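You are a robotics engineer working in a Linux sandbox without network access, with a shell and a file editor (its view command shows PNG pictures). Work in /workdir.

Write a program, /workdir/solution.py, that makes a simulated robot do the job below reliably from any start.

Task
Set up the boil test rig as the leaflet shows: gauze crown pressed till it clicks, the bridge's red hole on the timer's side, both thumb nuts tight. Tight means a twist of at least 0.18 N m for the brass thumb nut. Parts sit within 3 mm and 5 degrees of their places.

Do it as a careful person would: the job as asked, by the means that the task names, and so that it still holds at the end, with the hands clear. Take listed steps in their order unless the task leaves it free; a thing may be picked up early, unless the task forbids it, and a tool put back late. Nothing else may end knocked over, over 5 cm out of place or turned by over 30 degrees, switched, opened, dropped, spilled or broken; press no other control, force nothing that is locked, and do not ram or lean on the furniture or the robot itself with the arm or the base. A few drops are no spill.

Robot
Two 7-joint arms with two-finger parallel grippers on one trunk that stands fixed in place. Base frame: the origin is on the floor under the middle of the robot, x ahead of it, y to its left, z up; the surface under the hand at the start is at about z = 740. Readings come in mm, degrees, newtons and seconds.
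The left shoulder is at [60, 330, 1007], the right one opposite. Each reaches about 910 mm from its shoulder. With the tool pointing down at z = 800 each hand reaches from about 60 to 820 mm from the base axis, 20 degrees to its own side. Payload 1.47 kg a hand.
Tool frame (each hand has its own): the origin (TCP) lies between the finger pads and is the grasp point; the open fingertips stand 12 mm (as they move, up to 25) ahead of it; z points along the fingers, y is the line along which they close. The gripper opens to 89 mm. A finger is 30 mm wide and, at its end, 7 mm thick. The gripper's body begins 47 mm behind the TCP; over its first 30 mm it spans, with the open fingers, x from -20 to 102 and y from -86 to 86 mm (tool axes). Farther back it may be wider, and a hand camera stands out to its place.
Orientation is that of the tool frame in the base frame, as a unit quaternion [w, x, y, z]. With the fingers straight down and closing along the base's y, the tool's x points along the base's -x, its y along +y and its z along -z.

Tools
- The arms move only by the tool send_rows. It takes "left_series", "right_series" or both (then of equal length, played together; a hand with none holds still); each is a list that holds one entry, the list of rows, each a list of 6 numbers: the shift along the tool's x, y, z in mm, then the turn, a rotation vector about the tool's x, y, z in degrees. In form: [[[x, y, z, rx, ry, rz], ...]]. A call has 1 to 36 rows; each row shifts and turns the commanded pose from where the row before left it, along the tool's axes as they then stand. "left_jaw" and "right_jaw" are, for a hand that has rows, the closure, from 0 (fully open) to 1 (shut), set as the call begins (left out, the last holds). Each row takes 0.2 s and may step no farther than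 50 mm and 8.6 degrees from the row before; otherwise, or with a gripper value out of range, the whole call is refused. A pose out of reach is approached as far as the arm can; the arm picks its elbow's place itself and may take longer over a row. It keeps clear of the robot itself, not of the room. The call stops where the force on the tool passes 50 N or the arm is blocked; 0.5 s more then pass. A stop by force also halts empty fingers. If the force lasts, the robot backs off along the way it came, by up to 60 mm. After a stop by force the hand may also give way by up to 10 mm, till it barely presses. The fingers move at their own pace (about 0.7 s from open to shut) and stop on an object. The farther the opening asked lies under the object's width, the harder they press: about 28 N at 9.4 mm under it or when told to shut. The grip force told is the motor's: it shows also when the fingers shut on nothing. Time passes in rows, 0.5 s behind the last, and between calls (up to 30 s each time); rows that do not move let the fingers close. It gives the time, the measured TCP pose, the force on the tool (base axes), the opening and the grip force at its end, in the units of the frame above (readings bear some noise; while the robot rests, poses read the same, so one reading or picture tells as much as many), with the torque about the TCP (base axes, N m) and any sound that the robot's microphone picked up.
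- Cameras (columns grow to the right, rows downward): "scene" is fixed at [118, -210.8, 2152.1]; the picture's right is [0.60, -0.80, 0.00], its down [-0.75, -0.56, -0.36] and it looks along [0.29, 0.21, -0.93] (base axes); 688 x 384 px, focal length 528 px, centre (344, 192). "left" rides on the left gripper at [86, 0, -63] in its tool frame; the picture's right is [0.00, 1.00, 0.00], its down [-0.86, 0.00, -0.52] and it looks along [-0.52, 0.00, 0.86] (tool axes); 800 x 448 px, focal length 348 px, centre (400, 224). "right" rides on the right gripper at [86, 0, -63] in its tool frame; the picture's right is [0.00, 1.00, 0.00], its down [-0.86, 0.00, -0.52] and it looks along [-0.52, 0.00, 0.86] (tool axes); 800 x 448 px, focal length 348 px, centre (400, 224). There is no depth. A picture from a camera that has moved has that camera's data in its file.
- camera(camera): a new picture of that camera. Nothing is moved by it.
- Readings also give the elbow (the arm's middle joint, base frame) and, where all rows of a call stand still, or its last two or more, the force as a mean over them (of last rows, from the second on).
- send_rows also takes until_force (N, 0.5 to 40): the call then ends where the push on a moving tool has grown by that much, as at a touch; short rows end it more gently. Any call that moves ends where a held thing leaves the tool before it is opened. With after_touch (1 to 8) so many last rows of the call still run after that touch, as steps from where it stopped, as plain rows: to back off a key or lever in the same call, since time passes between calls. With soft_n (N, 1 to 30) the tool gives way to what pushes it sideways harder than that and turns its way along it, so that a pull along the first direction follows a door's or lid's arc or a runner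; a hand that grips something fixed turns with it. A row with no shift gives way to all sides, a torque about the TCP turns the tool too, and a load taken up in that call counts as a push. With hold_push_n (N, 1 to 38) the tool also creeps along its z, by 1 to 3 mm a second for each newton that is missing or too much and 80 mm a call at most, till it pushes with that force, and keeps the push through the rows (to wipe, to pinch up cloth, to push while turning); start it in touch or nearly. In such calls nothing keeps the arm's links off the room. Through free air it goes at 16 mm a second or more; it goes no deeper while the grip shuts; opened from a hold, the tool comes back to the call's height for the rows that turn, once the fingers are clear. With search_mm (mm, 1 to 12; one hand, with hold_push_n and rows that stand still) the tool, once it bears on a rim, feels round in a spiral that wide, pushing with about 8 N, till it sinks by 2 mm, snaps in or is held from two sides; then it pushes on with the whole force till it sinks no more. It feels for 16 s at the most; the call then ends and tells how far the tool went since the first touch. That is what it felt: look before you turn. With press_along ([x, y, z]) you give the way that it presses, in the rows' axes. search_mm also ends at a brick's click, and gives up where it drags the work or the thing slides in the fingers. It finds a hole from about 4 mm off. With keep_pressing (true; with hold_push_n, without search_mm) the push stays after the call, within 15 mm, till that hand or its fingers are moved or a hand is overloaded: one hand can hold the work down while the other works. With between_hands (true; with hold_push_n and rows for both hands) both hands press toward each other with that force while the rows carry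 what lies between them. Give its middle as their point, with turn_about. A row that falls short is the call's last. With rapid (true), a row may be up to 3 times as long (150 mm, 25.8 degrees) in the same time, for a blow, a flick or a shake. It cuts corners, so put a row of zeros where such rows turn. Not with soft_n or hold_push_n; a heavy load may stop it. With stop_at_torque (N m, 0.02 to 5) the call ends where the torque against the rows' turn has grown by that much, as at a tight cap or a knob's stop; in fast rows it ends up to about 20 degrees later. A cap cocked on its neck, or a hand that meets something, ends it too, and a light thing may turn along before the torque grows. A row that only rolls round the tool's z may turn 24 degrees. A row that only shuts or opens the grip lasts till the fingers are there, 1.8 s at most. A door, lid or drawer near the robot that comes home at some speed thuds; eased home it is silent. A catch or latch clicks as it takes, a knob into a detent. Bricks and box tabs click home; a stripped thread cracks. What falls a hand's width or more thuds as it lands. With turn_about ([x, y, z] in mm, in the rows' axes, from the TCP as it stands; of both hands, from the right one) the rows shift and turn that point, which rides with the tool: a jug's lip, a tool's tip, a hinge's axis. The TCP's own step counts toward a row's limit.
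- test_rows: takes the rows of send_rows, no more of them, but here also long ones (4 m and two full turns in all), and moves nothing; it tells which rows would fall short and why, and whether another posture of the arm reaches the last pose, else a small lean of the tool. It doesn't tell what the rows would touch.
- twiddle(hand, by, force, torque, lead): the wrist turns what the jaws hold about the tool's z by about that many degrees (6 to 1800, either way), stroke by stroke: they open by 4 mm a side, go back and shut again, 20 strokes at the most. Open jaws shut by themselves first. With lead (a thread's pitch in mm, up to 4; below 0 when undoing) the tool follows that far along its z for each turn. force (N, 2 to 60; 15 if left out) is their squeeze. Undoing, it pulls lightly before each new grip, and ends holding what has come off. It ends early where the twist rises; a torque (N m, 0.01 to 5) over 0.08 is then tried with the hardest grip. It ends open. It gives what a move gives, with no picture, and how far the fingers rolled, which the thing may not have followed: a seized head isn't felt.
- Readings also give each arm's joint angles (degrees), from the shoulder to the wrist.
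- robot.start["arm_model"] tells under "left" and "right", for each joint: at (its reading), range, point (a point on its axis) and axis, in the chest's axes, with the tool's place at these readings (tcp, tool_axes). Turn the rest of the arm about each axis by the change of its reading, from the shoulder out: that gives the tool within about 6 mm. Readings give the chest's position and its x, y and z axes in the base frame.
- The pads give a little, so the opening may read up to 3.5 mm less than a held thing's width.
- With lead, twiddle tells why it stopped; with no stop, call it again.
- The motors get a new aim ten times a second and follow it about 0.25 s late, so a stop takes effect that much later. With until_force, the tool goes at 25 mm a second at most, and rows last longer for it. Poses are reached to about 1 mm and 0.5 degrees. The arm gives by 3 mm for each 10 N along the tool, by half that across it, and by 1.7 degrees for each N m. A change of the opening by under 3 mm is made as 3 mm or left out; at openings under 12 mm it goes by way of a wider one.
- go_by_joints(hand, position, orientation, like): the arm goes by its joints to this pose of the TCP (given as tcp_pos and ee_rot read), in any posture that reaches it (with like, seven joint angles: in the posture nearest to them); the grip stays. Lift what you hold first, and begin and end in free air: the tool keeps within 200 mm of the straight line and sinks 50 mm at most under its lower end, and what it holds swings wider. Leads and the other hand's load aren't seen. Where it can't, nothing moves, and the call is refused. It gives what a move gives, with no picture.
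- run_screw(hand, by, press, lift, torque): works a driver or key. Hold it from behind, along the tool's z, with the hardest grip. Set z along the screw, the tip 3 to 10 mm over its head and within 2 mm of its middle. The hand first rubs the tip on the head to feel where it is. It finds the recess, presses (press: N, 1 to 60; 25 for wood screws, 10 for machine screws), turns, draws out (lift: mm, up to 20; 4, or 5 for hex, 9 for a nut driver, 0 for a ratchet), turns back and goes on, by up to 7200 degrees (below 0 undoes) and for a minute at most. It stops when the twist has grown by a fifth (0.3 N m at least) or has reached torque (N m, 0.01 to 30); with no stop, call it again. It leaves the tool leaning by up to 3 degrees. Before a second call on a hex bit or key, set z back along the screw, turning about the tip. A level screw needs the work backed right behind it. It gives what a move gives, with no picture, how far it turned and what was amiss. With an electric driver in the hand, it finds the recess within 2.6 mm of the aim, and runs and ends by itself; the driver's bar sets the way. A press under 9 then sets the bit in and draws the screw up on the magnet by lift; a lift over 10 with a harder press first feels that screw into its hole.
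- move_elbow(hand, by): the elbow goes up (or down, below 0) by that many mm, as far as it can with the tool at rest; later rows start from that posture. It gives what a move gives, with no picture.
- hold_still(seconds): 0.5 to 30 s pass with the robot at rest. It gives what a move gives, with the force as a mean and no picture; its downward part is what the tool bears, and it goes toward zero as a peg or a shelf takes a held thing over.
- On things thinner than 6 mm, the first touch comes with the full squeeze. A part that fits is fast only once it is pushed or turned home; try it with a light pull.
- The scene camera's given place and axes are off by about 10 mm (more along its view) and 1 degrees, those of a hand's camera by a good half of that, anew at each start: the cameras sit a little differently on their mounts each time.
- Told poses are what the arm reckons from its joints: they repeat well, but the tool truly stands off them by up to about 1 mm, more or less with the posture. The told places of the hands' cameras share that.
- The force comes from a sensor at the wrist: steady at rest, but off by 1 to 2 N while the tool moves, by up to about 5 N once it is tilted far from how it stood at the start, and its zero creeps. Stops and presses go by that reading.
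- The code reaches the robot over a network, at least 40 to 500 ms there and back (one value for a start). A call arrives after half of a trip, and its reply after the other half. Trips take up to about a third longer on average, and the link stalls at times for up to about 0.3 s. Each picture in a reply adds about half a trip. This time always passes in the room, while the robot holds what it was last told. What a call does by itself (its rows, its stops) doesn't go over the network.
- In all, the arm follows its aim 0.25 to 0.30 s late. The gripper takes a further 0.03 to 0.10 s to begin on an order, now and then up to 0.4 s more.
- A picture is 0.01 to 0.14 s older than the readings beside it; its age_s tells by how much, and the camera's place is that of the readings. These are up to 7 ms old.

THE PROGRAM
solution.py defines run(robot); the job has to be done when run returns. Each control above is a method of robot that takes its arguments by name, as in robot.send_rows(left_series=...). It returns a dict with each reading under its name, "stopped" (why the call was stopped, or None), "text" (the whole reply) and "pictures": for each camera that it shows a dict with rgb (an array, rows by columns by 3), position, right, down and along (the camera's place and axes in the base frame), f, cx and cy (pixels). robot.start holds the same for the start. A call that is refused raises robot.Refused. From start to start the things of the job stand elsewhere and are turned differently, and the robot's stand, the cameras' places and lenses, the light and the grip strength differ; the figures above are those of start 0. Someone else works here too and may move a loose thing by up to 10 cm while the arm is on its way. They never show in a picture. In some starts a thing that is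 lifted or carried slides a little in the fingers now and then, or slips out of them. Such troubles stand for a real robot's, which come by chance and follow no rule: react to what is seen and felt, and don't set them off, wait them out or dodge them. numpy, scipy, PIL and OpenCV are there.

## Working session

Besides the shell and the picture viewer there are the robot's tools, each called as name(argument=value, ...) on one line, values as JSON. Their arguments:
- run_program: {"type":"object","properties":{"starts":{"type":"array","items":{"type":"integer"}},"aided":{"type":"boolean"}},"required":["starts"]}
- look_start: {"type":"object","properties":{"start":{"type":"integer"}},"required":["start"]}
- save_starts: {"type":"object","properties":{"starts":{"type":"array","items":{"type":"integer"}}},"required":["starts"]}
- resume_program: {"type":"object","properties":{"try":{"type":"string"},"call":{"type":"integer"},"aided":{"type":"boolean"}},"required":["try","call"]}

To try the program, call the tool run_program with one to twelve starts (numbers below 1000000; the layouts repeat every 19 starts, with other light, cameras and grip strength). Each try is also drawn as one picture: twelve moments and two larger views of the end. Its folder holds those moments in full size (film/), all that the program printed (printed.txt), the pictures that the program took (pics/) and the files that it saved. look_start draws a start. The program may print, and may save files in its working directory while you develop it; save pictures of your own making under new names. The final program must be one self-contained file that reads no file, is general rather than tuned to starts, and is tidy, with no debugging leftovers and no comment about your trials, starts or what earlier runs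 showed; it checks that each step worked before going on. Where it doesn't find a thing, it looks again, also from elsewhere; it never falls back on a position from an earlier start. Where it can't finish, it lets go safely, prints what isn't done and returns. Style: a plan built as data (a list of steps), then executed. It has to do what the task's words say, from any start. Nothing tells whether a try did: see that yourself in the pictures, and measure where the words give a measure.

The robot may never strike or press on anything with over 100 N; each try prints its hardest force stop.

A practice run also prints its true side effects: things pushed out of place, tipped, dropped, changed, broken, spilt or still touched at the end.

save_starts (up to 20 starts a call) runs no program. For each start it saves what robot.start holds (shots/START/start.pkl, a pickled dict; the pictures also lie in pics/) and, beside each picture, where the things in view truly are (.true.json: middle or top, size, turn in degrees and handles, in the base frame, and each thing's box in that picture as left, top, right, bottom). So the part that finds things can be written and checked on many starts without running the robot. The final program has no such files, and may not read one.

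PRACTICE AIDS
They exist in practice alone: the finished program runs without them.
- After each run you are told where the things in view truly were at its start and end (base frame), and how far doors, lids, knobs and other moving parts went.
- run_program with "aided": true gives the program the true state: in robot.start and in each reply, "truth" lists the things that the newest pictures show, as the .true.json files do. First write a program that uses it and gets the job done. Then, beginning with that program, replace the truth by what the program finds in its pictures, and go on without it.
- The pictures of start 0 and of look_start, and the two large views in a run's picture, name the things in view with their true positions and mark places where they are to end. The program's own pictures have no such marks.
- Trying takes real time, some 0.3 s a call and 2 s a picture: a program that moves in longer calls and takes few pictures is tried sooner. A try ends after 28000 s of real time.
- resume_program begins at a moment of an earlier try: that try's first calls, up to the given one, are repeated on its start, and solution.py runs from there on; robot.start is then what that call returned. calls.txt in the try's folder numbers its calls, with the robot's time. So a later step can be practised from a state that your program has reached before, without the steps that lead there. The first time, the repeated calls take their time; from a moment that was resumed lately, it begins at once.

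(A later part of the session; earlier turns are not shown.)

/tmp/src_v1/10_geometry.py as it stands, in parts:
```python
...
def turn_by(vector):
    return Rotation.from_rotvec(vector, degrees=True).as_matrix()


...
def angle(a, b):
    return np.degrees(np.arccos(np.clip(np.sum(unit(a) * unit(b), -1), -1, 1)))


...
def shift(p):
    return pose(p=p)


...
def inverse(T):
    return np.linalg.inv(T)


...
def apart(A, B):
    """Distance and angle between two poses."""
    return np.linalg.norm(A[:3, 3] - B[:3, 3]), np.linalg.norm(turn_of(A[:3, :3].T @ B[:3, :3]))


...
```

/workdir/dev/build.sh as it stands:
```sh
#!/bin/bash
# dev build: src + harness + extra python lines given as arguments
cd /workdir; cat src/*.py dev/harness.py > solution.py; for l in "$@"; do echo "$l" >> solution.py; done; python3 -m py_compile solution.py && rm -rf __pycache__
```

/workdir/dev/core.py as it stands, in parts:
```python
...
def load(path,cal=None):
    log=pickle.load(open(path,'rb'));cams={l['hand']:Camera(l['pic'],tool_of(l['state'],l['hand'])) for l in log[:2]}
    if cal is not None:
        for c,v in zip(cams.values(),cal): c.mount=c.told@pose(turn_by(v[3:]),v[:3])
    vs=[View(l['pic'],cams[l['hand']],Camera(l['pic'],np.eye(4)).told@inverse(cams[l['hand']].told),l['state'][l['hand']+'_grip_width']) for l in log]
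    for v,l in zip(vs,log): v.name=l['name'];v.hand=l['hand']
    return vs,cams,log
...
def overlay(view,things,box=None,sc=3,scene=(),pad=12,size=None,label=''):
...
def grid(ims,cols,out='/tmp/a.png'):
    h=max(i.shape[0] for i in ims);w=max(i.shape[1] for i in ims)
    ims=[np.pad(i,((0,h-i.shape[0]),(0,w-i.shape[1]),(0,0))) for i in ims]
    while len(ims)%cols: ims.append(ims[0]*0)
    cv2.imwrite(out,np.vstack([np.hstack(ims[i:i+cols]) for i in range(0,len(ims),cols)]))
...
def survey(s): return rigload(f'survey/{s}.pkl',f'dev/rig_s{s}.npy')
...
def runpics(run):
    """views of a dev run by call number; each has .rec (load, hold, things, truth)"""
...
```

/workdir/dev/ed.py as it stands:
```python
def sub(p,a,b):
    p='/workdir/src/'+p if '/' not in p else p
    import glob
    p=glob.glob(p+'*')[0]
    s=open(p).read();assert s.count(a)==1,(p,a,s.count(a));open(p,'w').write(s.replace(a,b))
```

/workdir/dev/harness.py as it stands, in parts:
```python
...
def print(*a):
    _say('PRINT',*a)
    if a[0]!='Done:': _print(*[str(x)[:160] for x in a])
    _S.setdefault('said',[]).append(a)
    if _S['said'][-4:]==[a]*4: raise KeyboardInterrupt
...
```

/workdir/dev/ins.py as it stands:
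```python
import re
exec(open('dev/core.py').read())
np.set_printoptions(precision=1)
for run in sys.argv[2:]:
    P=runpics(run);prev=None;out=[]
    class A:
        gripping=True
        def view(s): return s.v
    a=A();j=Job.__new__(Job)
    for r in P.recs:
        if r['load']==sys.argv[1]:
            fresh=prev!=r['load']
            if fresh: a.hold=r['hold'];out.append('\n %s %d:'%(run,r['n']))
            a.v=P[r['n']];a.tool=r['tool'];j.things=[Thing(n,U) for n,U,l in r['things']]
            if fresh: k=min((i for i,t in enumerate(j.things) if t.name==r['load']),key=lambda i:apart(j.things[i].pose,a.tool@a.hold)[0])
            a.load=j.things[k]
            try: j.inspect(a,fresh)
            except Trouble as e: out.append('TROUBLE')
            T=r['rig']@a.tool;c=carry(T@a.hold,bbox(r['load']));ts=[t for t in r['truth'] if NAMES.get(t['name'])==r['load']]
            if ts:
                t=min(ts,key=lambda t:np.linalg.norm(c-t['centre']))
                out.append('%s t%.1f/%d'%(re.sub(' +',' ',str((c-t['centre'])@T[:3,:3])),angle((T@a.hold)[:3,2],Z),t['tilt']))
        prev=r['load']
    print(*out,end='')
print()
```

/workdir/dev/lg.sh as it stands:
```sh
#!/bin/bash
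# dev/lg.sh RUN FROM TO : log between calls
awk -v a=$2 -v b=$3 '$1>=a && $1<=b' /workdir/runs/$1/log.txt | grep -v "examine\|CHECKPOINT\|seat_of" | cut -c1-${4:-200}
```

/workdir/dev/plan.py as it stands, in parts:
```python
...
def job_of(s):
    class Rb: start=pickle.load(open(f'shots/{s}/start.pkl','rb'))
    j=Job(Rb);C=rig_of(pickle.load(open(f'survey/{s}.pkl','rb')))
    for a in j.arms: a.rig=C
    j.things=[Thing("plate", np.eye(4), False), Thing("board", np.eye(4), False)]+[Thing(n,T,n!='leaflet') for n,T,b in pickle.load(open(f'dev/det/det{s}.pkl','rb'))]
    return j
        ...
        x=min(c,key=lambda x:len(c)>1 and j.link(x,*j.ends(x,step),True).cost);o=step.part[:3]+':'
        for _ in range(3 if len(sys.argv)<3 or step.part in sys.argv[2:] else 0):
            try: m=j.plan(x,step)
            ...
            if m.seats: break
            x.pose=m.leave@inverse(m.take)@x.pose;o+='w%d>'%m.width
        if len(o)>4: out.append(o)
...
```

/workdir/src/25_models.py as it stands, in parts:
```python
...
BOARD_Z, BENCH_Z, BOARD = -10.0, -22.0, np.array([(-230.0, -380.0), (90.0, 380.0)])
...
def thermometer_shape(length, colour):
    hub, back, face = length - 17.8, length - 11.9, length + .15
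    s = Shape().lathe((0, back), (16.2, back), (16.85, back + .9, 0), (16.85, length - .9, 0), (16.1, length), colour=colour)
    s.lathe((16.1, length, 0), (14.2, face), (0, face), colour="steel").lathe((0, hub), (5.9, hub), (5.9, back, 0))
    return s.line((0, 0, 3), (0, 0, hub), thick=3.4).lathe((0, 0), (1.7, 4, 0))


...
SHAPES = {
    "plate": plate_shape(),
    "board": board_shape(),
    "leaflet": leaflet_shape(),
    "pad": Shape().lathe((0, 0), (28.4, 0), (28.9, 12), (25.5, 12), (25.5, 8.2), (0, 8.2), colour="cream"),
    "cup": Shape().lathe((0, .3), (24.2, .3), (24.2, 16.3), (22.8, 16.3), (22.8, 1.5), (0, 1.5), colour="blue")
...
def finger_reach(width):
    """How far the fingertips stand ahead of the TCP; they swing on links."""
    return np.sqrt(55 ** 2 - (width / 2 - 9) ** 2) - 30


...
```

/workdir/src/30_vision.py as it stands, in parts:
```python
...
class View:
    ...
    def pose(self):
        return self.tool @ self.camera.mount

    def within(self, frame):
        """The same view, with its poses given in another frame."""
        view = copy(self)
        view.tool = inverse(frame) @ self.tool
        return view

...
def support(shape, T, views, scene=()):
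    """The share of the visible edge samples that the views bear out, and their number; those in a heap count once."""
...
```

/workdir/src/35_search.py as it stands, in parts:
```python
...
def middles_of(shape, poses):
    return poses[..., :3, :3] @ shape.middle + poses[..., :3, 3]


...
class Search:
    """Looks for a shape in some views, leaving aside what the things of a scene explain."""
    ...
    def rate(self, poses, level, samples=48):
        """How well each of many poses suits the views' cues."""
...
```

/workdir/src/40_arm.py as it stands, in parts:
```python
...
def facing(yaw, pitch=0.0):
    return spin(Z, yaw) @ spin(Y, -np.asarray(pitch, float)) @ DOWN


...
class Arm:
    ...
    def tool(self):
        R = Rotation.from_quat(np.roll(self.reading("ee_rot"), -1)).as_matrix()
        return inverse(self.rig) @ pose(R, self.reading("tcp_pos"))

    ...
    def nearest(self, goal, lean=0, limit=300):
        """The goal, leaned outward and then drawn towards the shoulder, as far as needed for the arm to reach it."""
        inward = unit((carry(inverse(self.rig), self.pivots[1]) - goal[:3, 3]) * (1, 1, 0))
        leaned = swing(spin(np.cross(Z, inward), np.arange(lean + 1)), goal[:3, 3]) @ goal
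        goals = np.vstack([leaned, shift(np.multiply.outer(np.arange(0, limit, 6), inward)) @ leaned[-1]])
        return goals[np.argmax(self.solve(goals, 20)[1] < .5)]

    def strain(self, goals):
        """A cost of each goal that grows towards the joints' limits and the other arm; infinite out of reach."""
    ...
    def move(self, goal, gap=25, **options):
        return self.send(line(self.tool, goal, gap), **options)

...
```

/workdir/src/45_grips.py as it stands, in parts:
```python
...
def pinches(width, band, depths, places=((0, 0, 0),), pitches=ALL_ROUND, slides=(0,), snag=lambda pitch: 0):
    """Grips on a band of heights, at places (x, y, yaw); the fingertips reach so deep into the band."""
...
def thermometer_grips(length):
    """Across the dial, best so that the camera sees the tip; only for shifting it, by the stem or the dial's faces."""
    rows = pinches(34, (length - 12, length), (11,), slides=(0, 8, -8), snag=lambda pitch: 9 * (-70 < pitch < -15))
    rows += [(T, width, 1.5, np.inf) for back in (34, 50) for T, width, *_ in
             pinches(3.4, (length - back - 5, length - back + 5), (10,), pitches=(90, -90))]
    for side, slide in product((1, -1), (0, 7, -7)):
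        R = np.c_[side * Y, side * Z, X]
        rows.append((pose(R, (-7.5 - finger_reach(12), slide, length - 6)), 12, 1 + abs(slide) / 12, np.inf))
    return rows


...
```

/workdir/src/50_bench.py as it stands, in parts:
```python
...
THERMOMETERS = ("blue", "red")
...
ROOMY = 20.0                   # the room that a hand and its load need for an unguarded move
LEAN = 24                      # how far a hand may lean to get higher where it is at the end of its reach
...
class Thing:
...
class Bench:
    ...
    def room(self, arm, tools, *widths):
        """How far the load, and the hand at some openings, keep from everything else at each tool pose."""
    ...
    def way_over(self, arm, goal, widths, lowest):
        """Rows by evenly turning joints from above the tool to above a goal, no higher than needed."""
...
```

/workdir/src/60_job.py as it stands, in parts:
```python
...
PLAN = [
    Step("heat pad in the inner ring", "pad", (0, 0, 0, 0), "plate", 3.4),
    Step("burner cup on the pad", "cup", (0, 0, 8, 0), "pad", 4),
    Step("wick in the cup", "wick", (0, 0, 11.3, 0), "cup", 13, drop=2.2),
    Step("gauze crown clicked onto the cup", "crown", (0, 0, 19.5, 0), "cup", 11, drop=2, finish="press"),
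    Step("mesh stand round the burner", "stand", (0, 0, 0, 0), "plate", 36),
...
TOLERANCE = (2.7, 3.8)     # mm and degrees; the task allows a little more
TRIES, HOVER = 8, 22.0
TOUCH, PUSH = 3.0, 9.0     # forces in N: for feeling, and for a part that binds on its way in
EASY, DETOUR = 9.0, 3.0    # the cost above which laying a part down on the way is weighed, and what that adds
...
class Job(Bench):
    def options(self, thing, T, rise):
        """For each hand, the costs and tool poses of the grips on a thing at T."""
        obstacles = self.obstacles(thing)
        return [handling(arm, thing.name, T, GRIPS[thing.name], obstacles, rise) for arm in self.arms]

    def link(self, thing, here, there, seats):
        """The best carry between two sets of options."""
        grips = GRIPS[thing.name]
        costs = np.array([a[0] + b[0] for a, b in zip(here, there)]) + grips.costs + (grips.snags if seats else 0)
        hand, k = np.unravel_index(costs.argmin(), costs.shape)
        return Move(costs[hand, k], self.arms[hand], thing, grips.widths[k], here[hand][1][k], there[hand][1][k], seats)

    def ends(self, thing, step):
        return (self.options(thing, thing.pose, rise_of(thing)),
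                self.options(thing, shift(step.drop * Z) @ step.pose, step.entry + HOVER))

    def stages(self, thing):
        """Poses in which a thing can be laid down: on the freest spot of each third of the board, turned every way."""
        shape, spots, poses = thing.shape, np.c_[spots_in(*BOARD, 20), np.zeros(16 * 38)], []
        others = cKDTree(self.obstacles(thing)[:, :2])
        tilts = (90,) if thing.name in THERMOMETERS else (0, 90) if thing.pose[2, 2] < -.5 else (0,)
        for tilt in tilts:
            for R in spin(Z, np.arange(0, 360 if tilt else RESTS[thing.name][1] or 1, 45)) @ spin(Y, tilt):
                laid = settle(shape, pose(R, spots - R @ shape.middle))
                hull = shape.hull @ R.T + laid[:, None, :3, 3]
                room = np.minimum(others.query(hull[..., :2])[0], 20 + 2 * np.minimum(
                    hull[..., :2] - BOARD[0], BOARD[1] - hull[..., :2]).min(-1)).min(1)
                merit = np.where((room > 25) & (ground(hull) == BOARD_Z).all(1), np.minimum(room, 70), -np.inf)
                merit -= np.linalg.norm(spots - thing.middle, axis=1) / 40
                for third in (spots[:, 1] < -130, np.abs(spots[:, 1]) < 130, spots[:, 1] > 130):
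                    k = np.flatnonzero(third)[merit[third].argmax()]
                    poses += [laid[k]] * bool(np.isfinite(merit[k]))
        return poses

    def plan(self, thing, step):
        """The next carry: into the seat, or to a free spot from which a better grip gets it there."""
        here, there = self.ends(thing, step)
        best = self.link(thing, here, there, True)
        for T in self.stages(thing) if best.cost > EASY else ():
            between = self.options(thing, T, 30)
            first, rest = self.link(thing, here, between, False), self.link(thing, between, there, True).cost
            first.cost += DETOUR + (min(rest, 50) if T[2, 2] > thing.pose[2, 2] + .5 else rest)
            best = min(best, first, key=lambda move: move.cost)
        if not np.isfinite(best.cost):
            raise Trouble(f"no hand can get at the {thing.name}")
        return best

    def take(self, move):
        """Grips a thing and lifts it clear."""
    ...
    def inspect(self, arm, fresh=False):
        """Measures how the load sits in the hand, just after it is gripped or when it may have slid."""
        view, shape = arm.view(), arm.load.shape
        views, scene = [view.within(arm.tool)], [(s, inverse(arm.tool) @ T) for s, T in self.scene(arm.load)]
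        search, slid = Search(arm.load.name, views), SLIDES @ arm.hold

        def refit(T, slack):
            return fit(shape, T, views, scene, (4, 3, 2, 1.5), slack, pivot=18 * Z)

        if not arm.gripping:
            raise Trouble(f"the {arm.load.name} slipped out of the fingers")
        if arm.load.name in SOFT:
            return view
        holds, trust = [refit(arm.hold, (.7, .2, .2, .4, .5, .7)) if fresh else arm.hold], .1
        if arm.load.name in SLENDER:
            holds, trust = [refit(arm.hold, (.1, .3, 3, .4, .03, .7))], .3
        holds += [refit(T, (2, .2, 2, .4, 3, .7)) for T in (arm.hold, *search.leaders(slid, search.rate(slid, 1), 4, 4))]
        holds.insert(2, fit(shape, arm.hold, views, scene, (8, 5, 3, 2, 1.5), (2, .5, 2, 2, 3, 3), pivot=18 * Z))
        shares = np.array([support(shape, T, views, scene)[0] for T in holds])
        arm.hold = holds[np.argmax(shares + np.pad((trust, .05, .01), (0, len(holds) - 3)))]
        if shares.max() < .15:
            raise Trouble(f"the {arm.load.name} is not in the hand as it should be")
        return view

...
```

```bash
cd /workdir; sed -i 's/thick=3.4).lathe((0, 0), (1.7, 4, 0))/thick=3.7).lathe((0, 0), (1.85, 4, 0))/' src/25_models.py; cat > /tmp/t.py <<'EOF'
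exec(open('dev/core.py').read())
ims=[]
for s,nm in ((1,'screen'),(17,'screen'),(18,'screen'),(3,'screen'),(11,'blue'),(18,'blue'),(17,'blue'),(7,'red')):
    vs,tr=survey(s);D=pickle.load(open(f'dev/det/det{s}.pkl','rb'))
    n,T,b=min((d for d in D if d[0]==nm),key=lambda d:d[1][2,2]);print(s,nm,'mid',middles_of(SHAPES[nm],T),'x',T[:3,0],'z',T[:3,2],'%.2f'%b)
    c=middles_of(SHAPES[nm],T);v=max(vs,key=lambda v:support(SHAPES[nm],T,[v])[0]*support(SHAPES[nm],T,[v])[1]**.3/np.linalg.norm(v.pose[:3,3]-c))
    ims.append(overlay(v,[(SHAPES[nm],T)],size=390,pad=40,label='%d'%s))
grid(ims,4)
EOF
OMP_NUM_THREADS=1 python3 /tmp/t.py
```

```text
1 screen mid [ 143.42 -233.67    2.7 ] x [ 0.02  0.1  -0.99] z [ 0.96 -0.28 -0.01] 0.50
17 screen mid [151.87 306.82   0.3 ] x [-0.01  0.14 -0.99] z [ 1.    0.02 -0.01] 0.47
18 screen mid [140.65 233.8   22.89] x [ 0.25 -0.64 -0.72] z [ 0.13 -0.72  0.68] 0.52
3 screen mid [-171.33   -8.     19.05] x [-0.    0.01  1.  ] z [ 0.   -1.    0.01] 0.26
11 blue mid [  30.87 -226.68    4.11] x [-1.   -0.   -0.02] z [ 0.02 -0.01 -1.  ] 0.49
18 blue mid [ -41.87 -418.53   -8.42] x [-1.    0.01  0.  ] z [-0.  0. -1.] 0.54
17 blue mid [ -42.56 -336.99    5.12] x [-0.07 -0.11 -0.99] z [-0.56 -0.82  0.13] 0.47
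7 red mid [  49.56 -407.94   -4.05] x [ 0.01  0.02 -1.  ] z [-0.79 -0.61 -0.02] 0.46
```

View /tmp/a.png

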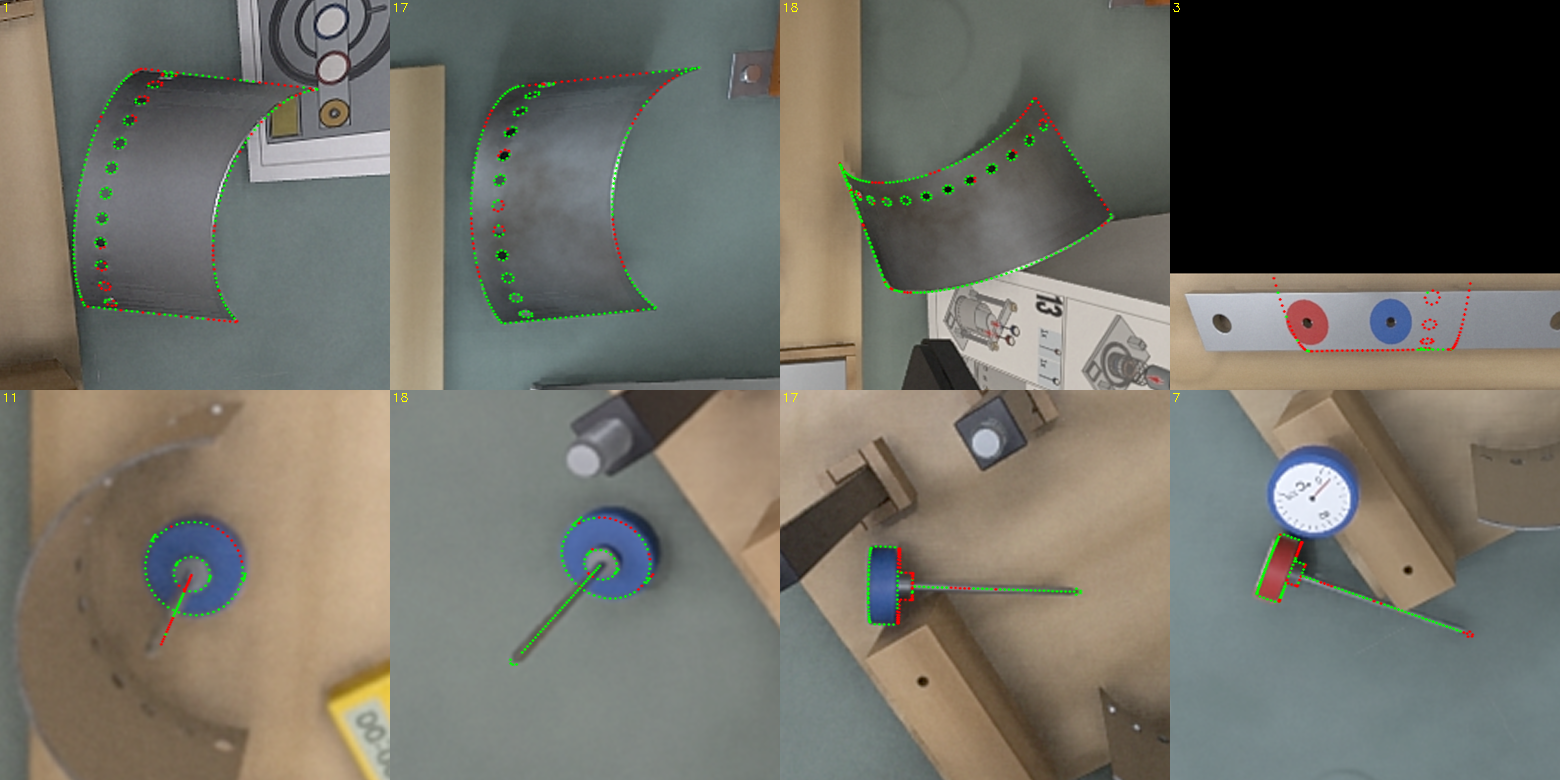

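```bash
cd /workdir; cat > /tmp/e4.py <<'EOF'
exec(open('/workdir/dev/ed.py').read())
sub('45','''    rows += [(T, width, 1.5, np.inf) for back in (34, 50) for T, width, *_ in
             pinches(3.4, (length - back - 5, length - back + 5), (10,), pitches=(90, -90))]
''','''    for back, pitch, side in product((34, 48, 62), (80, 92, 120, 135), (1, -1)):
        R = facing(0, side * pitch)
        rows.append((pose(R, (length - back) * Z + (3.8 - finger_reach(4)) * R[:, 2]), 4, 1.5, np.inf))
''')
sub('60','''        tilts = (90,) if thing.name in THERMOMETERS else (0, 90) if thing.pose[2, 2] < -.5 else (0,)
''','''        lying = -90 if thing.name == "screen" and thing.pose[2, 0] > .7 else 90
        tilts = (90,) if thing.name in THERMOMETERS else (0, lying) if thing.pose[2, 2] < .5 else (0,)
''')
sub('60','''        """The next carry: into the seat, or to a free spot from which a better grip gets it there."""
        here, there = self.ends(thing, step)
        best = self.link(thing, here, there, True)
        for T in self.stages(thing) if best.cost > EASY else ():
            between = self.options(thing, T, 30)
            first, rest = self.link(thing, here, between, False), self.link(thing, between, there, True).cost
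            first.cost += DETOUR + (min(rest, 50) if T[2, 2] > thing.pose[2, 2] + .5 else rest)
            best = min(best, first, key=lambda move: move.cost)
''','''        """The next carry: into the seat, or to a free spot from which other grips get it there."""
        here, there = self.ends(thing, step)
        best = self.link(thing, here, there, True)
        stages = [self.options(thing, T, 30) for T in self.stages(thing)] if best.cost > EASY else []
        rests = [self.link(thing, stage, there, True).cost for stage in stages]
        hops = np.array([[self.link(thing, a, b, False).cost + DETOUR for b in stages] for a in stages])
        for _ in range(3):
            rests = [min(rest, *(hop + rests)) for rest, hop in zip(rests, hops)]
        for stage, rest in zip(stages, rests):
            first = self.link(thing, here, stage, False)
            first.cost += DETOUR + rest
            best = min(best, first, key=lambda move: move.cost)
''')
sub('60','TRIES, HOVER = 8, 22.0','TRIES, HOVER = 12, 22.0')
sub('/workdir/dev/plan.py','range(3 if','range(5 if')
sub('/workdir/dev/plan.py',"o+='w%d>'%m.width","o+='w%d(l%d/%d t%d)>'%(m.width,angle(m.take[:3,2],-Z),angle(m.leave[:3,2],-Z),angle(x.pose[:3,2],Z))")
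EOF
python3 /tmp/e4.py; (OMP_NUM_THREADS=1 python3 dev/plan.py '(1,17,18)' screen > /tmp/p1.txt 2>&1 &) ; OMP_NUM_THREADS=1 python3 dev/plan.py '(11,17,18,7)' blue red 2>&1 | cut -c1-300; sleep 20; cat /tmp/p1.txt
```

```text
11 17s blu:r16/p135w4(l45/45 t89)>r6/p45 red:r1/p-14
17 26s blu:r12/p92w4(l9/1 t90)>r6/p45 red:r0/p-4
18 25s blu:r16/p135w4(l44/45 t90)>r6/p45 red:r0/p-8
7 8s blu:r0/p-4 red:r6/p45
1 32s scr:l3/p-4 scr:l20/p-105w3(l20/24 t90)>l10/p32
17 40s scr:r3/p4 scr:l18/p-105w3(l18/24 t90)>l12/p-45w3(l48/45 t0)>l2/p0
18 7s scr:r3/p-4 scr:l6/p-14
```

```bash
cd /workdir; grep -n "timer" runs/024_start4/log.txt | head -20 | cut -c1-220; dev/lg.sh 024_start4 618 640 200 | head -30; dev/lg.sh 024_start7 256 290 200 | head -50
```

```text
15:  72 <bridge [-129.9 -0.4 -5. ] t0> <post [-85.6 -325. 69.5] t0> <post [-85.2 -255. 69.5] t0> <timer [-114.7 -390.5 -6. ] t30> <nut [-221.7 -90.8 -1.7] t0> <nut [-194.7 45.1 -1.7] t0> <cup [-244.9 284.3 -7. ] t19> <wi
369: 461 PRINT Done: bridge on the posts, red hole on the timer's side
510: 617 > do 'timer in its f' [1786s/1960s]
512: 623 < locate True <timer [-115. -392. -6.9] t29>err[-0.3 0.6 0.4] t29/31
513: 623 > take Move(right timer c5.6 w44 p14 lean15/14 seat) [1799s/1969s]
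520: 630 > insert Move(right timer c5.6 w44 p14 lean15/14 seat) 'timer in its f' [1812s/1979s]
523: 632 PRINT timer in its frame: the timer has slid too far in the fingers
530: 644 < locate True <timer [-169.6 -121.2 -0.8] t1>err[-0.2 0.3 0.6] t1/0
531: 644 > take Move(right timer c6.3 w44 p14 lean13/14 seat) [1853s/2010s]
538: 651 > insert Move(right timer c6.3 w44 p14 lean13/14 seat) 'timer in its f' [1871s/2022s]
544: 661 < check <timer [-52.3 -89.8 9.5] t1> off 0.8 0.6 err[-0. 0.8 0.8] t1/0 0.40/203 0.40 0.33 0.35 0.42 0.30 0.42
545: 661 PRINT Done: timer in its frame
 623 < locate True <timer [-115. -392. -6.9] t29>err[-0.3 0.6 0.4] t29/31
 623 > take Move(right timer c5.6 w44 p14 lean15/14 seat) [1799s/1969s]
 625 support 0.55/182 [-115.2 -387.6 -14.9]
 626 . r until_force=5 p [-114.7 -398.7 15.8] F [-0.3 -0.8 0.8] w 56.9 0.2
 627 . r right_jaw=0.62 p [-114.3 -399.8 16.1] F [-0.4 -0.6 1.6] w 43.9 25.8
 628 < inspect [-4.7 0.2 32.4 -0.3 164.2 -0. ] err[0.1 0.6 1. ] t31/31 0.46/168 0.52 0.54 0.22 0.26 0.22 0.25
 629 . r until_force=12 p [-114.5 -399.2 45.4] F [-0.4 -0.5 0.3] w 43.9 25.5
 630 < inspect [-4. 0.3 31.9 -0.8 163.7 -0. ] err[-0.2 0.8 1.1] t31/31 0.45/154 0.51 0.51 0.22 0.47 0.29 0.24
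 630 > insert Move(right timer c5.6 w44 p14 lean15/14 seat) 'timer in its f' [1812s/1979s]
 632 < inspect [-30.9 0. 33.8 -0.7 132.4 0.1] err[8.3 -0.9 -12.7] t34/3 0.43/154 0.46 0.46 0.43 0.48 0.43 0.53
 632 PRINT timer in its frame: the timer has slid too far in the fingers
 632 > lay right [-181.9 -108.1 23.1 50.7 124.3 -22.6] 43.90 [1820s/1986s]
 634 . r until_force=3.0 p [-182.3 -109. 22.7] F [-0.6 0. 1.5] w 43.9 25.3 stopped in row 14 TOUCH
 634 < lower 5.55 
 635 . r right_jaw=0.36 p [-182.4 -109.1 22.7] F [-0.6 0. 0.6] w 56.9 0.0
 638 . r go_by_joints p [-168.5 -84.8 239.6] F [-0.8 -0.4 0.5] w 88.8 0.2
 256 < check <lid [1. -0.6 115.1] t0> off 1.6 0.3 err[0.2 0.6 0.7] t0/0 0.15/315 0.15 0.15 0.64 0.62 0.64
 256 PRINT Done: lid on the pot
 256 > do 'far windscreen' [566s/783s]
 262 < locate True <screen [29.6 -224.4 33.3] t0>err[-0.5 0.1 0.1] t0/0
 262 > take Move(right screen c2.9 w3 p0 lean0/0 seat) [583s/797s]
 264 support 0.56/197 [-1.9 -246.3 -10. ]
 265 . r until_force=5 p [57. -242.4 87.2] F [0.4 -0.2 -0.2] w 16.4 0.1
 266 . r right_jaw=1.0 p [57. -242.5 87.3] F [0.7 -0.2 0. ] w 3.6 25.4
 267 < inspect [50.6 -29.5 97.3 88.7 -156.6 -0.1] err[0.4 -0.6 0.1] t0/0 0.62/174 0.62 0.63 0.62 0.61 0.20 0.54
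 268 . r until_force=12 p [57.2 -242.7 117.9] F [0.5 -0.3 -0.5] w 3.6 25.4
 269 < inspect [50.6 -29.5 97.3 88.7 -156.6 -0.1] err[-0.4 -0.9 -0.4] t0/0 0.73/174 0.74 0.74 0.74 0.74 0.70 0.64
 269 > insert Move(right screen c2.9 w3 p0 lean0/0 seat) 'far windscreen' [597s/809s]
 270 . r p [56.6 -242.5 257.6] F [0.9 0.1 -0.5] w 0.0 21.3 stopped in row 6 (right hand): the held thing left the tool; the commanded pose is now the measured one
 270 SWING FAILED goal [50.8 -29.3 205.7 90. -155.9 -0. ] at [56.6 -242.5 257.6 131.4 -123. 0. ] J [10. 29.2 -9.6 69.2 4.7 82. 87.1] want [22.5 40.2 0. 59.7 0. 80.1 142.4] time: 599.7 | left_tcp_pos: 
 270 PRINT far windscreen in the groove: stopped in row 6 (right hand): the held thing left the tool; the commanded pose is now the measured one
 290 < locate True <screen [140.9 -221.2 0.2] t90>err[0.3 -0.8 1. ] t90/90
 290 PRINT far windscreen in the groove: no hand can get at the screen
```

```bash
cd /workdir; cat > /tmp/t.py <<'EOF'
exec(open('dev/core.py').read())
P=runpics('024_start4');v=P[632];H0=v.rec['hold'];H1=inverse(pose(turn_by([-.7,132.4,.1]),[-30.9,0,33.8]));sh=SHAPES['timer']
ims=[overlay(P[630],[(sh,P[630].tool@H0)],size=500,pad=30)]+[overlay(v,[(sh,v.tool@H)],size=500,pad=30) for H in (H0,H1)]
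S=Search('timer',[v.within(v.tool)]);print([S.rate(H[None],2) for H in (H0,H1)],[support(sh,H,S.views) for H in (H0,H1)])
grid(ims,3)
EOF
OMP_NUM_THREADS=1 python3 /tmp/t.py
```

```text
[array([0.29]), array([0.36])] [(np.float64(0.430411392597248), np.float64(154.33333333333334)), (np.float64(0.5361471446496222), np.float64(60.58333333333334))]
```

View /tmp/a.png

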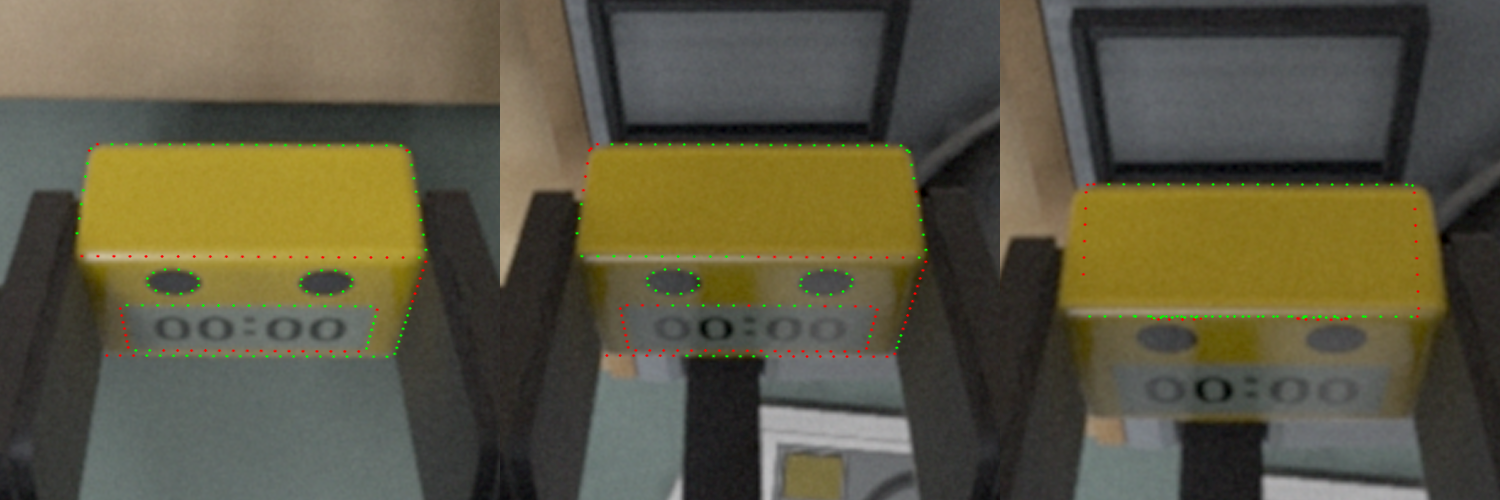

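```bash
cd /workdir; cat > /tmp/e5.py <<'EOF'
exec(open('/workdir/dev/ed.py').read())
sub('60','''        shares = np.array([support(shape, T, views, scene)[0] for T in holds])
        arm.hold''','''        shares, counts = np.transpose([support(shape, T, views, scene) for T in holds])
        shares *= np.sqrt(np.minimum(counts / (counts[0] + 1), 1))
        arm.hold''')
EOF
python3 /tmp/e5.py; for p in timer nut; do OMP_NUM_THREADS=1 python3 dev/ins.py $p 024_start4 024_start8 023_start10 2>&1 | cut -c1-200 | head -12; done; cat > /tmp/t.py <<'EOF'
exec(open('dev/plan.py').read().split("if __name__")[0])
# replay the far screen's carry of 024_start0 with the new ways
j=job_of(0);P=runpics('024_start0');r=P[252].rec;a=j.arms[0];a.rig=r['rig'];j.things=[Thing(n,T,l) for n,T,l in r['things']]
a.load=min((t for t in j.things if t.name=='screen'),key=lambda t:apart(t.pose,r['tool']@r['hold'])[0]);a.hold=r['hold']
class A(Arm):
    tool=r['tool'];width=3.6
a.__class__=A;step=PLAN[7];hover=shift(28.2*Z)@step.pose@inverse(a.hold)
t=time.time();tools=np.array([a.nearest(shift(h*Z)@hover,LEAN,0) for h in range(0,160,5)]);print(time.time()-t)
print(angle(tools[:,:3,2],-Z).round(0),j.room(a,tools).round(0),a.strain(tools).round(1),sep='\n')
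top=np.argmax(np.where(np.isfinite(a.strain(tools)), np.minimum(j.room(a, tools), ROOMY - 2), 0));print(top)
t=time.time();w=np.array(j.way_over(a,tools[top],[3.6],BENCH_Z));print(time.time()-t,w[[0,-1],:3,3],tools[top][:3,3],angle(w[:,:3,2],-Z).round(0),j.room(a,w,3.6).round(0))
EOF
OMP_NUM_THREADS=1 python3 /tmp/t.py
```

```text
 024_start4 628: [ 0.3 0.2 -0.2] t29.1/31 [-0.3 0. 0.3] t29.2/31 [-0.1 -0.9 -1.5] t2.4/3 
 024_start4 649: [ 0.2 0.6 -0.5] t0.9/0 [-0. -0.3 -0.3] t0.9/0 [ 0.1 0.4 -0.8] t0.7/1
 024_start8 599: [ 1.2 0.3 -0.8] t0.5/0 [ 0.6 0.1 -0.4] t0.5/0 
 024_start8 617: [-0.7 -0.1 0.9] t0.8/0 [-1.2 -0.3 0.9] t0.8/0 [-0.9 -0.5 0.6] t1.4/1 [-0.7 0.4 1. ] t0.4/1
 023_start10 623: [ 1.1 -0.2 -0.5] t2.0/0 [ 1.4 -1.2 -0.3] t2.0/0 [ 2.2 0.5 -1.5] t2.4/3

 024_start4 472: [0.6 0.5 0.2] t0.1/0 [-0.2 0.7 -0.1] t0.2/1 [ 0.1 0.3 -0.1] t0.5/0 
 024_start4 523: [1.1 0.1 0.3] t0.3/0 [-0.2 -0.3 0.3] t0.3/0 [ 0.3 -0.5 0.4] t0.3/0
 024_start8 422: [0.6 0. 0.8] t0.4/1 [-1.3 0.2 0.9] t2.4/1 [-0.7 -0.2 1.2] t2.1/1 
 024_start8 478: [0.7 1. 0.3] t1.8/1 [-0.5 0.7 0.1] t2.5/1 [-190.3 -0.8 -36.9] t2.9/0
 023_start10 410: [ 0.6 -0.2 0.5] t0.2/1 [ 0.4 -0.1 1.1] t2.2/1 [-0.1 0.4 0.6] t2.5/1 
 023_start10 460: [-0.6 0.5 1.2] t50.8/52 [ 0.1 0.2 -0.5] t52.7/52 
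 023_start10 501: [0.8 0.7 0.3] t0.2/0 [-0.3 -0.1 0. ] t2.1/0 [ 0.3 -0.2 1. ] t2.3/0
0.5446534156799316
[ 4.  4.  5.  5.  5.  5.  6.  6.  6.  6.  7.  7.  7.  8.  8.  8.  9.  9.  9. 10. 10. 10. 11. 11. 12. 12. 12. 13. 13. 14. 14. 15.]
[13. 13. 13. 14. 14. 14. 16. 16. 16. 15. 17. 17. 17. 19. 20. 21. 25. 26. 25. 26. 27. 29. 30. 30. 30. 30. 30. 30. 30. 30. 30. 30.]
[5.4 5.7 4.7 5.  5.3 5.7 4.7 5.  5.4 5.7 4.9 5.2 5.7 4.8 5.2 5.7 4.8 5.2 5.7 4.8 5.3 5.7 5.  5.5 4.7 5.2 5.7 5.  5.6 4.8 5.4 4.7]
13
0.7197749614715576 [[  36.61 -167.25  260.37]
 [  36.85  -45.21  260.37]] [ 36.85 -45.21 193.11] [ 3.  3.  4.  4.  5.  5.  5.  6.  6.  7.  7.  8.  8.  8.  9.  9. 10. 10. 11. 11. 12. 12. 12. 13.] [30. 30. 30. 30. 30. 30. 30. 30. 30. 30. 30. 30. 30. 30. 30. 30. 25. 21. 23. 30. 30. 30. 30. 30.]
```

```bash
cd /workdir; dev/build.sh
```

```text
(no output)
```

run_program(starts=[1,17,11,7], aided=true)

```text
start 1: the program ran to its end; ended at 1868 s after 593 calls; force stops 0; side effects: none; picture: runs/025_start1/film.png
truly, at the start (base frame, mm): cream heat pad middle [378.0, 224.0, 756.0], turned 140.0 degrees; blue burner cup middle [412.0, 487.0, 758.0], turned 38.0 degrees; black felt wick middle [498.0, 487.0, 760.0], turned 149.0 degrees; tall mesh pot stand middle [530.0, 400.0, 784.0], turned -90.0 degrees; tapered test pot middle [364.0, -84.0, 776.0], turned 163.0 degrees; vented test pot lid middle [433.0, -200.0, 764.0], turned -90.0 degrees; half windscreen middle [690.0, 368.0, 791.0], turned -18.0 degrees; half windscreen middle [758.0, -133.0, 768.0], turned -106.0 degrees; square post middle [530.0, -155.0, 831.0], turned -90.0 degrees; square post middle [530.0, -225.0, 831.0], turned -90.0 degrees; thermometer bridge middle [485.0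, 100.0, 757.0], turned -90.0 degrees; blue dial thermometer middle [571.0, -191.0, 769.0], turned 104.0 degrees; red dial thermometer middle [579.0, -245.0, 755.0], turned -15.0 degrees; yellow timer middle [412.0, -271.0, 761.0], turned -108.0 degrees; gauze crown middle [483.0, 286.0, 760.0], turned 121.0 degrees; brass thumb nut middle [438.0, 364.0, 759.0], turned -150.0 degrees
truly, at the end (base frame, mm): cream heat pad middle [616.0, 100.0, 768.0], turned 16.0 degrees; blue burner cup middle [614.0, 100.0, 778.0], turned -75.0 degrees; tall mesh pot stand middle [616.0, 101.0, 794.0], turned -90.0 degrees; tapered test pot middle [623.0, 101.0, 847.0], turned -90.0 degrees; vented test pot lid middle [616.0, 101.0, 882.0], turned 112.0 degrees; half windscreen middle [648.0, 100.0, 804.0], turned -90.0 degrees; half windscreen middle [583.0, 100.0, 804.0], turned 90.0 degrees; square post middle [615.0, 195.0, 841.0], turned 178.0 degrees; square post middle [615.0, 6.0, 841.0], turned -1.0 degrees; thermometer bridge middle [615.0, 101.0, 907.0], turned -90.0 degrees; blue dial thermometer middle [616.0, 101.0, 883.0], turned -129.0 degrees; red dial thermometer middle [616.0, 53.0, 872.0], turned 107.0 degrees; yellow timer middle [562.0, 11.0, 771.0], turned -90.0 degrees; gauze crown middle [614.0, 100.0, 790.0], turned 139.0 degrees; brass thumb nut middle [615.0, 6.0, 919.0], turned -55.0 degrees; brass thumb nut middle [615.0, 195.0, 919.0], turned 55.0 degrees
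calls 593 sim 1868 real 1979 cpu 323

start 17: the program ran to its end; ended at 1862 s after 619 calls; force stops 0; side effects: none; picture: runs/025_start17/film.png
truly, at the start (base frame, mm): cream heat pad middle [433.0, 185.0, 758.0], turned -90.0 degrees; blue burner cup middle [435.0, 292.0, 760.0], turned -11.0 degrees; black felt wick middle [420.0, 113.0, 763.0], turned 139.0 degrees; tall mesh pot stand middle [557.0, 316.0, 784.0], turned -36.0 degrees; tapered test pot middle [399.0, -185.0, 781.0], turned 114.0 degrees; vented test pot lid middle [433.0, -300.0, 764.0], turned -90.0 degrees; half windscreen middle [766.0, 306.0, 768.0], turned -89.0 degrees; half windscreen middle [690.0, -226.0, 794.0], turned -88.0 degrees; square post middle [530.0, -255.0, 831.0], turned -90.0 degrees; square post middle [530.0, -325.0, 831.0], turned -90.0 degrees; thermometer bridge middle [485.0, 0.0, 757.0], turned -90.0 degrees; blue dial thermometer middle [591.0, -309.0, 762.0], turned -37.0 degrees; red dial thermometer middle [673.0, -340.0, 810.0], turned -90.0 degrees; yellow timer middle [441.0, -372.0, 761.0], turned -70.0 degrees; gauze crown middle [569.0, 187.0, 760.0], turned 8.0 degrees; brass thumb nut middle [420.0, 45.0, 759.0], turned -90.0 degrees
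truly, at the end (base frame, mm): cream heat pad middle [616.0, 0.0, 768.0], turned 166.0 degrees; tall mesh pot stand middle [614.0, 0.0, 794.0], turned -90.0 degrees; tapered test pot middle [622.0, 1.0, 847.0], turned -90.0 degrees; vented test pot lid middle [615.0, 2.0, 882.0], turned 13.0 degrees; half windscreen middle [584.0, 0.0, 804.0], turned 90.0 degrees; half windscreen middle [647.0, 1.0, 804.0], turned -90.0 degrees; square post middle [615.0, 95.0, 841.0], turned -1.0 degrees; square post middle [615.0, -94.0, 841.0], turned -91.0 degrees; thermometer bridge middle [616.0, 0.0, 907.0], turned -90.0 degrees; blue dial thermometer middle [617.0, 0.0, 883.0], turned 161.0 degrees; red dial thermometer middle [617.0, -47.0, 872.0], turned -94.0 degrees; yellow timer middle [563.0, -89.0, 771.0], turned -90.0 degrees; gauze crown middle [615.0, 1.0, 790.0], turned -119.0 degrees; brass thumb nut middle [615.0, 95.0, 919.0], turned -71.0 degrees; brass thumb nut middle [615.0, -94.0, 919.0], turned -134.0 degrees
calls 619 sim 1862 real 2058 cpu 334

start 11: the program ran to its end; ended at 1771 s after 613 calls; force stops 0; side effects: none; picture: runs/025_start11/film.png
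truly, at the start (base frame, mm): cream heat pad middle [424.0, 225.0, 755.0], turned 11.0 degrees; blue burner cup middle [556.0, 449.0, 755.0], turned -125.0 degrees; black felt wick middle [422.0, 352.0, 758.0], turned 20.0 degrees; tall mesh pot stand middle [636.0, 346.0, 784.0], turned -149.0 degrees; tapered test pot middle [451.0, -93.0, 781.0], turned 90.0 degrees; vented test pot lid middle [448.0, -245.0, 764.0], turned -62.0 degrees; half windscreen middle [728.0, 249.0, 794.0], turned -91.0 degrees; half windscreen middle [707.0, -171.0, 794.0], turned -86.0 degrees; square post middle [580.0, -205.0, 831.0], turned -90.0 degrees; square post middle [580.0, -275.0, 831.0], turned -90.0 degrees; thermometer bridge middle [548.0, 78.0, 757.0], turned 93.0 degrees; blue dial thermometer middle [696.0, -176.0, 799.0], turned -38.0 degrees; red dial thermometer middle [721.0, -290.0, 810.0], turned -90.0 degrees; yellow timer middle [624.0, -123.0, 761.0], turned -58.0 degrees; gauze crown middle [457.0, 83.0, 760.0], turned 151.0 degrees; brass thumb nut middle [490.0, 271.0, 759.0], turned 90.0 degrees
truly, at the end (base frame, mm): tall mesh pot stand middle [666.0, 50.0, 794.0], turned 90.0 degrees; tapered test pot middle [673.0, 49.0, 847.0], turned -90.0 degrees; vented test pot lid middle [665.0, 49.0, 882.0], turned 152.0 degrees; half windscreen middle [698.0, 50.0, 804.0], turned -90.0 degrees; half windscreen middle [632.0, 50.0, 804.0], turned 90.0 degrees; square post middle [665.0, 145.0, 841.0], turned -1.0 degrees; square post middle [665.0, -44.0, 841.0], turned -1.0 degrees; thermometer bridge middle [666.0, 50.0, 907.0], turned -90.0 degrees; blue dial thermometer middle [666.0, 50.0, 883.0], turned 176.0 degrees; red dial thermometer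 middle [666.0, 3.0, 872.0], turned 23.0 degrees; yellow timer middle [612.0, -40.0, 771.0], turned -90.0 degrees; brass thumb nut middle [665.0, -44.0, 919.0], turned -6.0 degrees; brass thumb nut middle [665.0, 145.0, 919.0], turned 6.0 degrees
left post in its socket: the post did not come up
left post in its socket: the post did not come up
calls 613 sim 1770 real 1931 cpu 307

start 7: the program ran to its end; ended at 1621 s after 583 calls; force stops 0; side effects: none; picture: runs/025_start7/film.png
truly, at the start (base frame, mm): cream heat pad middle [447.0, 237.0, 758.0], turned -103.0 degrees; blue burner cup middle [614.0, 308.0, 760.0], turned -115.0 degrees; black felt wick middle [491.0, 322.0, 763.0], turned 176.0 degrees; tall mesh pot stand middle [530.0, 250.0, 784.0], turned -90.0 degrees; tapered test pot middle [417.0, -229.0, 781.0], turned -81.0 degrees; vented test pot lid middle [433.0, -411.0, 764.0], turned -74.0 degrees; half windscreen middle [674.0, 174.0, 794.0], turned -76.0 degrees; half windscreen middle [640.0, -278.0, 794.0], turned -56.0 degrees; square post middle [530.0, -305.0, 831.0], turned -90.0 degrees; square post middle [530.0, -375.0, 831.0], turned -90.0 degrees; thermometer bridge middle [485.0, -50.0, 757.0], turned -90.0 degrees; blue dial thermometer middle [606.0, -390.0, 799.0], turned -90.0 degrees; red dial thermometer middle [700.0, -433.0, 754.0], turned -68.0 degrees; yellow timer middle [516.0, -265.0, 761.0], turned -163.0 degrees; gauze crown middle [558.0, 128.0, 760.0], turned -177.0 degrees; brass thumb nut middle [447.0, 146.0, 759.0], turned -108.0 degrees
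truly, at the end (base frame, mm): cream heat pad middle [616.0, -49.0, 768.0], turned -21.0 degrees; tall mesh pot stand middle [615.0, -50.0, 794.0], turned -90.0 degrees; tapered test pot middle [623.0, -51.0, 847.0], turned -90.0 degrees; vented test pot lid middle [616.0, -51.0, 882.0], turned -131.0 degrees; half windscreen middle [583.0, -50.0, 804.0], turned 90.0 degrees; half windscreen middle [647.0, -49.0, 804.0], turned -90.0 degrees; square post middle [615.0, -145.0, 841.0], turned -92.0 degrees; square post middle [615.0, 45.0, 841.0], turned 179.0 degrees; thermometer bridge middle [615.0, -50.0, 907.0], turned -90.0 degrees; blue dial thermometer middle [615.0, -50.0, 883.0], turned -156.0 degrees; red dial thermometer middle [615.0, -96.0, 872.0], turned 109.0 degrees; yellow timer middle [562.0, -140.0, 771.0], turned -90.0 degrees; gauze crown middle [616.0, -49.0, 790.0], turned 152.0 degrees; brass thumb nut middle [615.0, 45.0, 919.0], turned 2.0 degrees; brass thumb nut middle [615.0, -145.0, 919.0], turned -166.0 degrees
gauze crown clicked onto the cup: the fingers did not get round the crown
calls 583 sim 1621 real 1785 cpu 306
```

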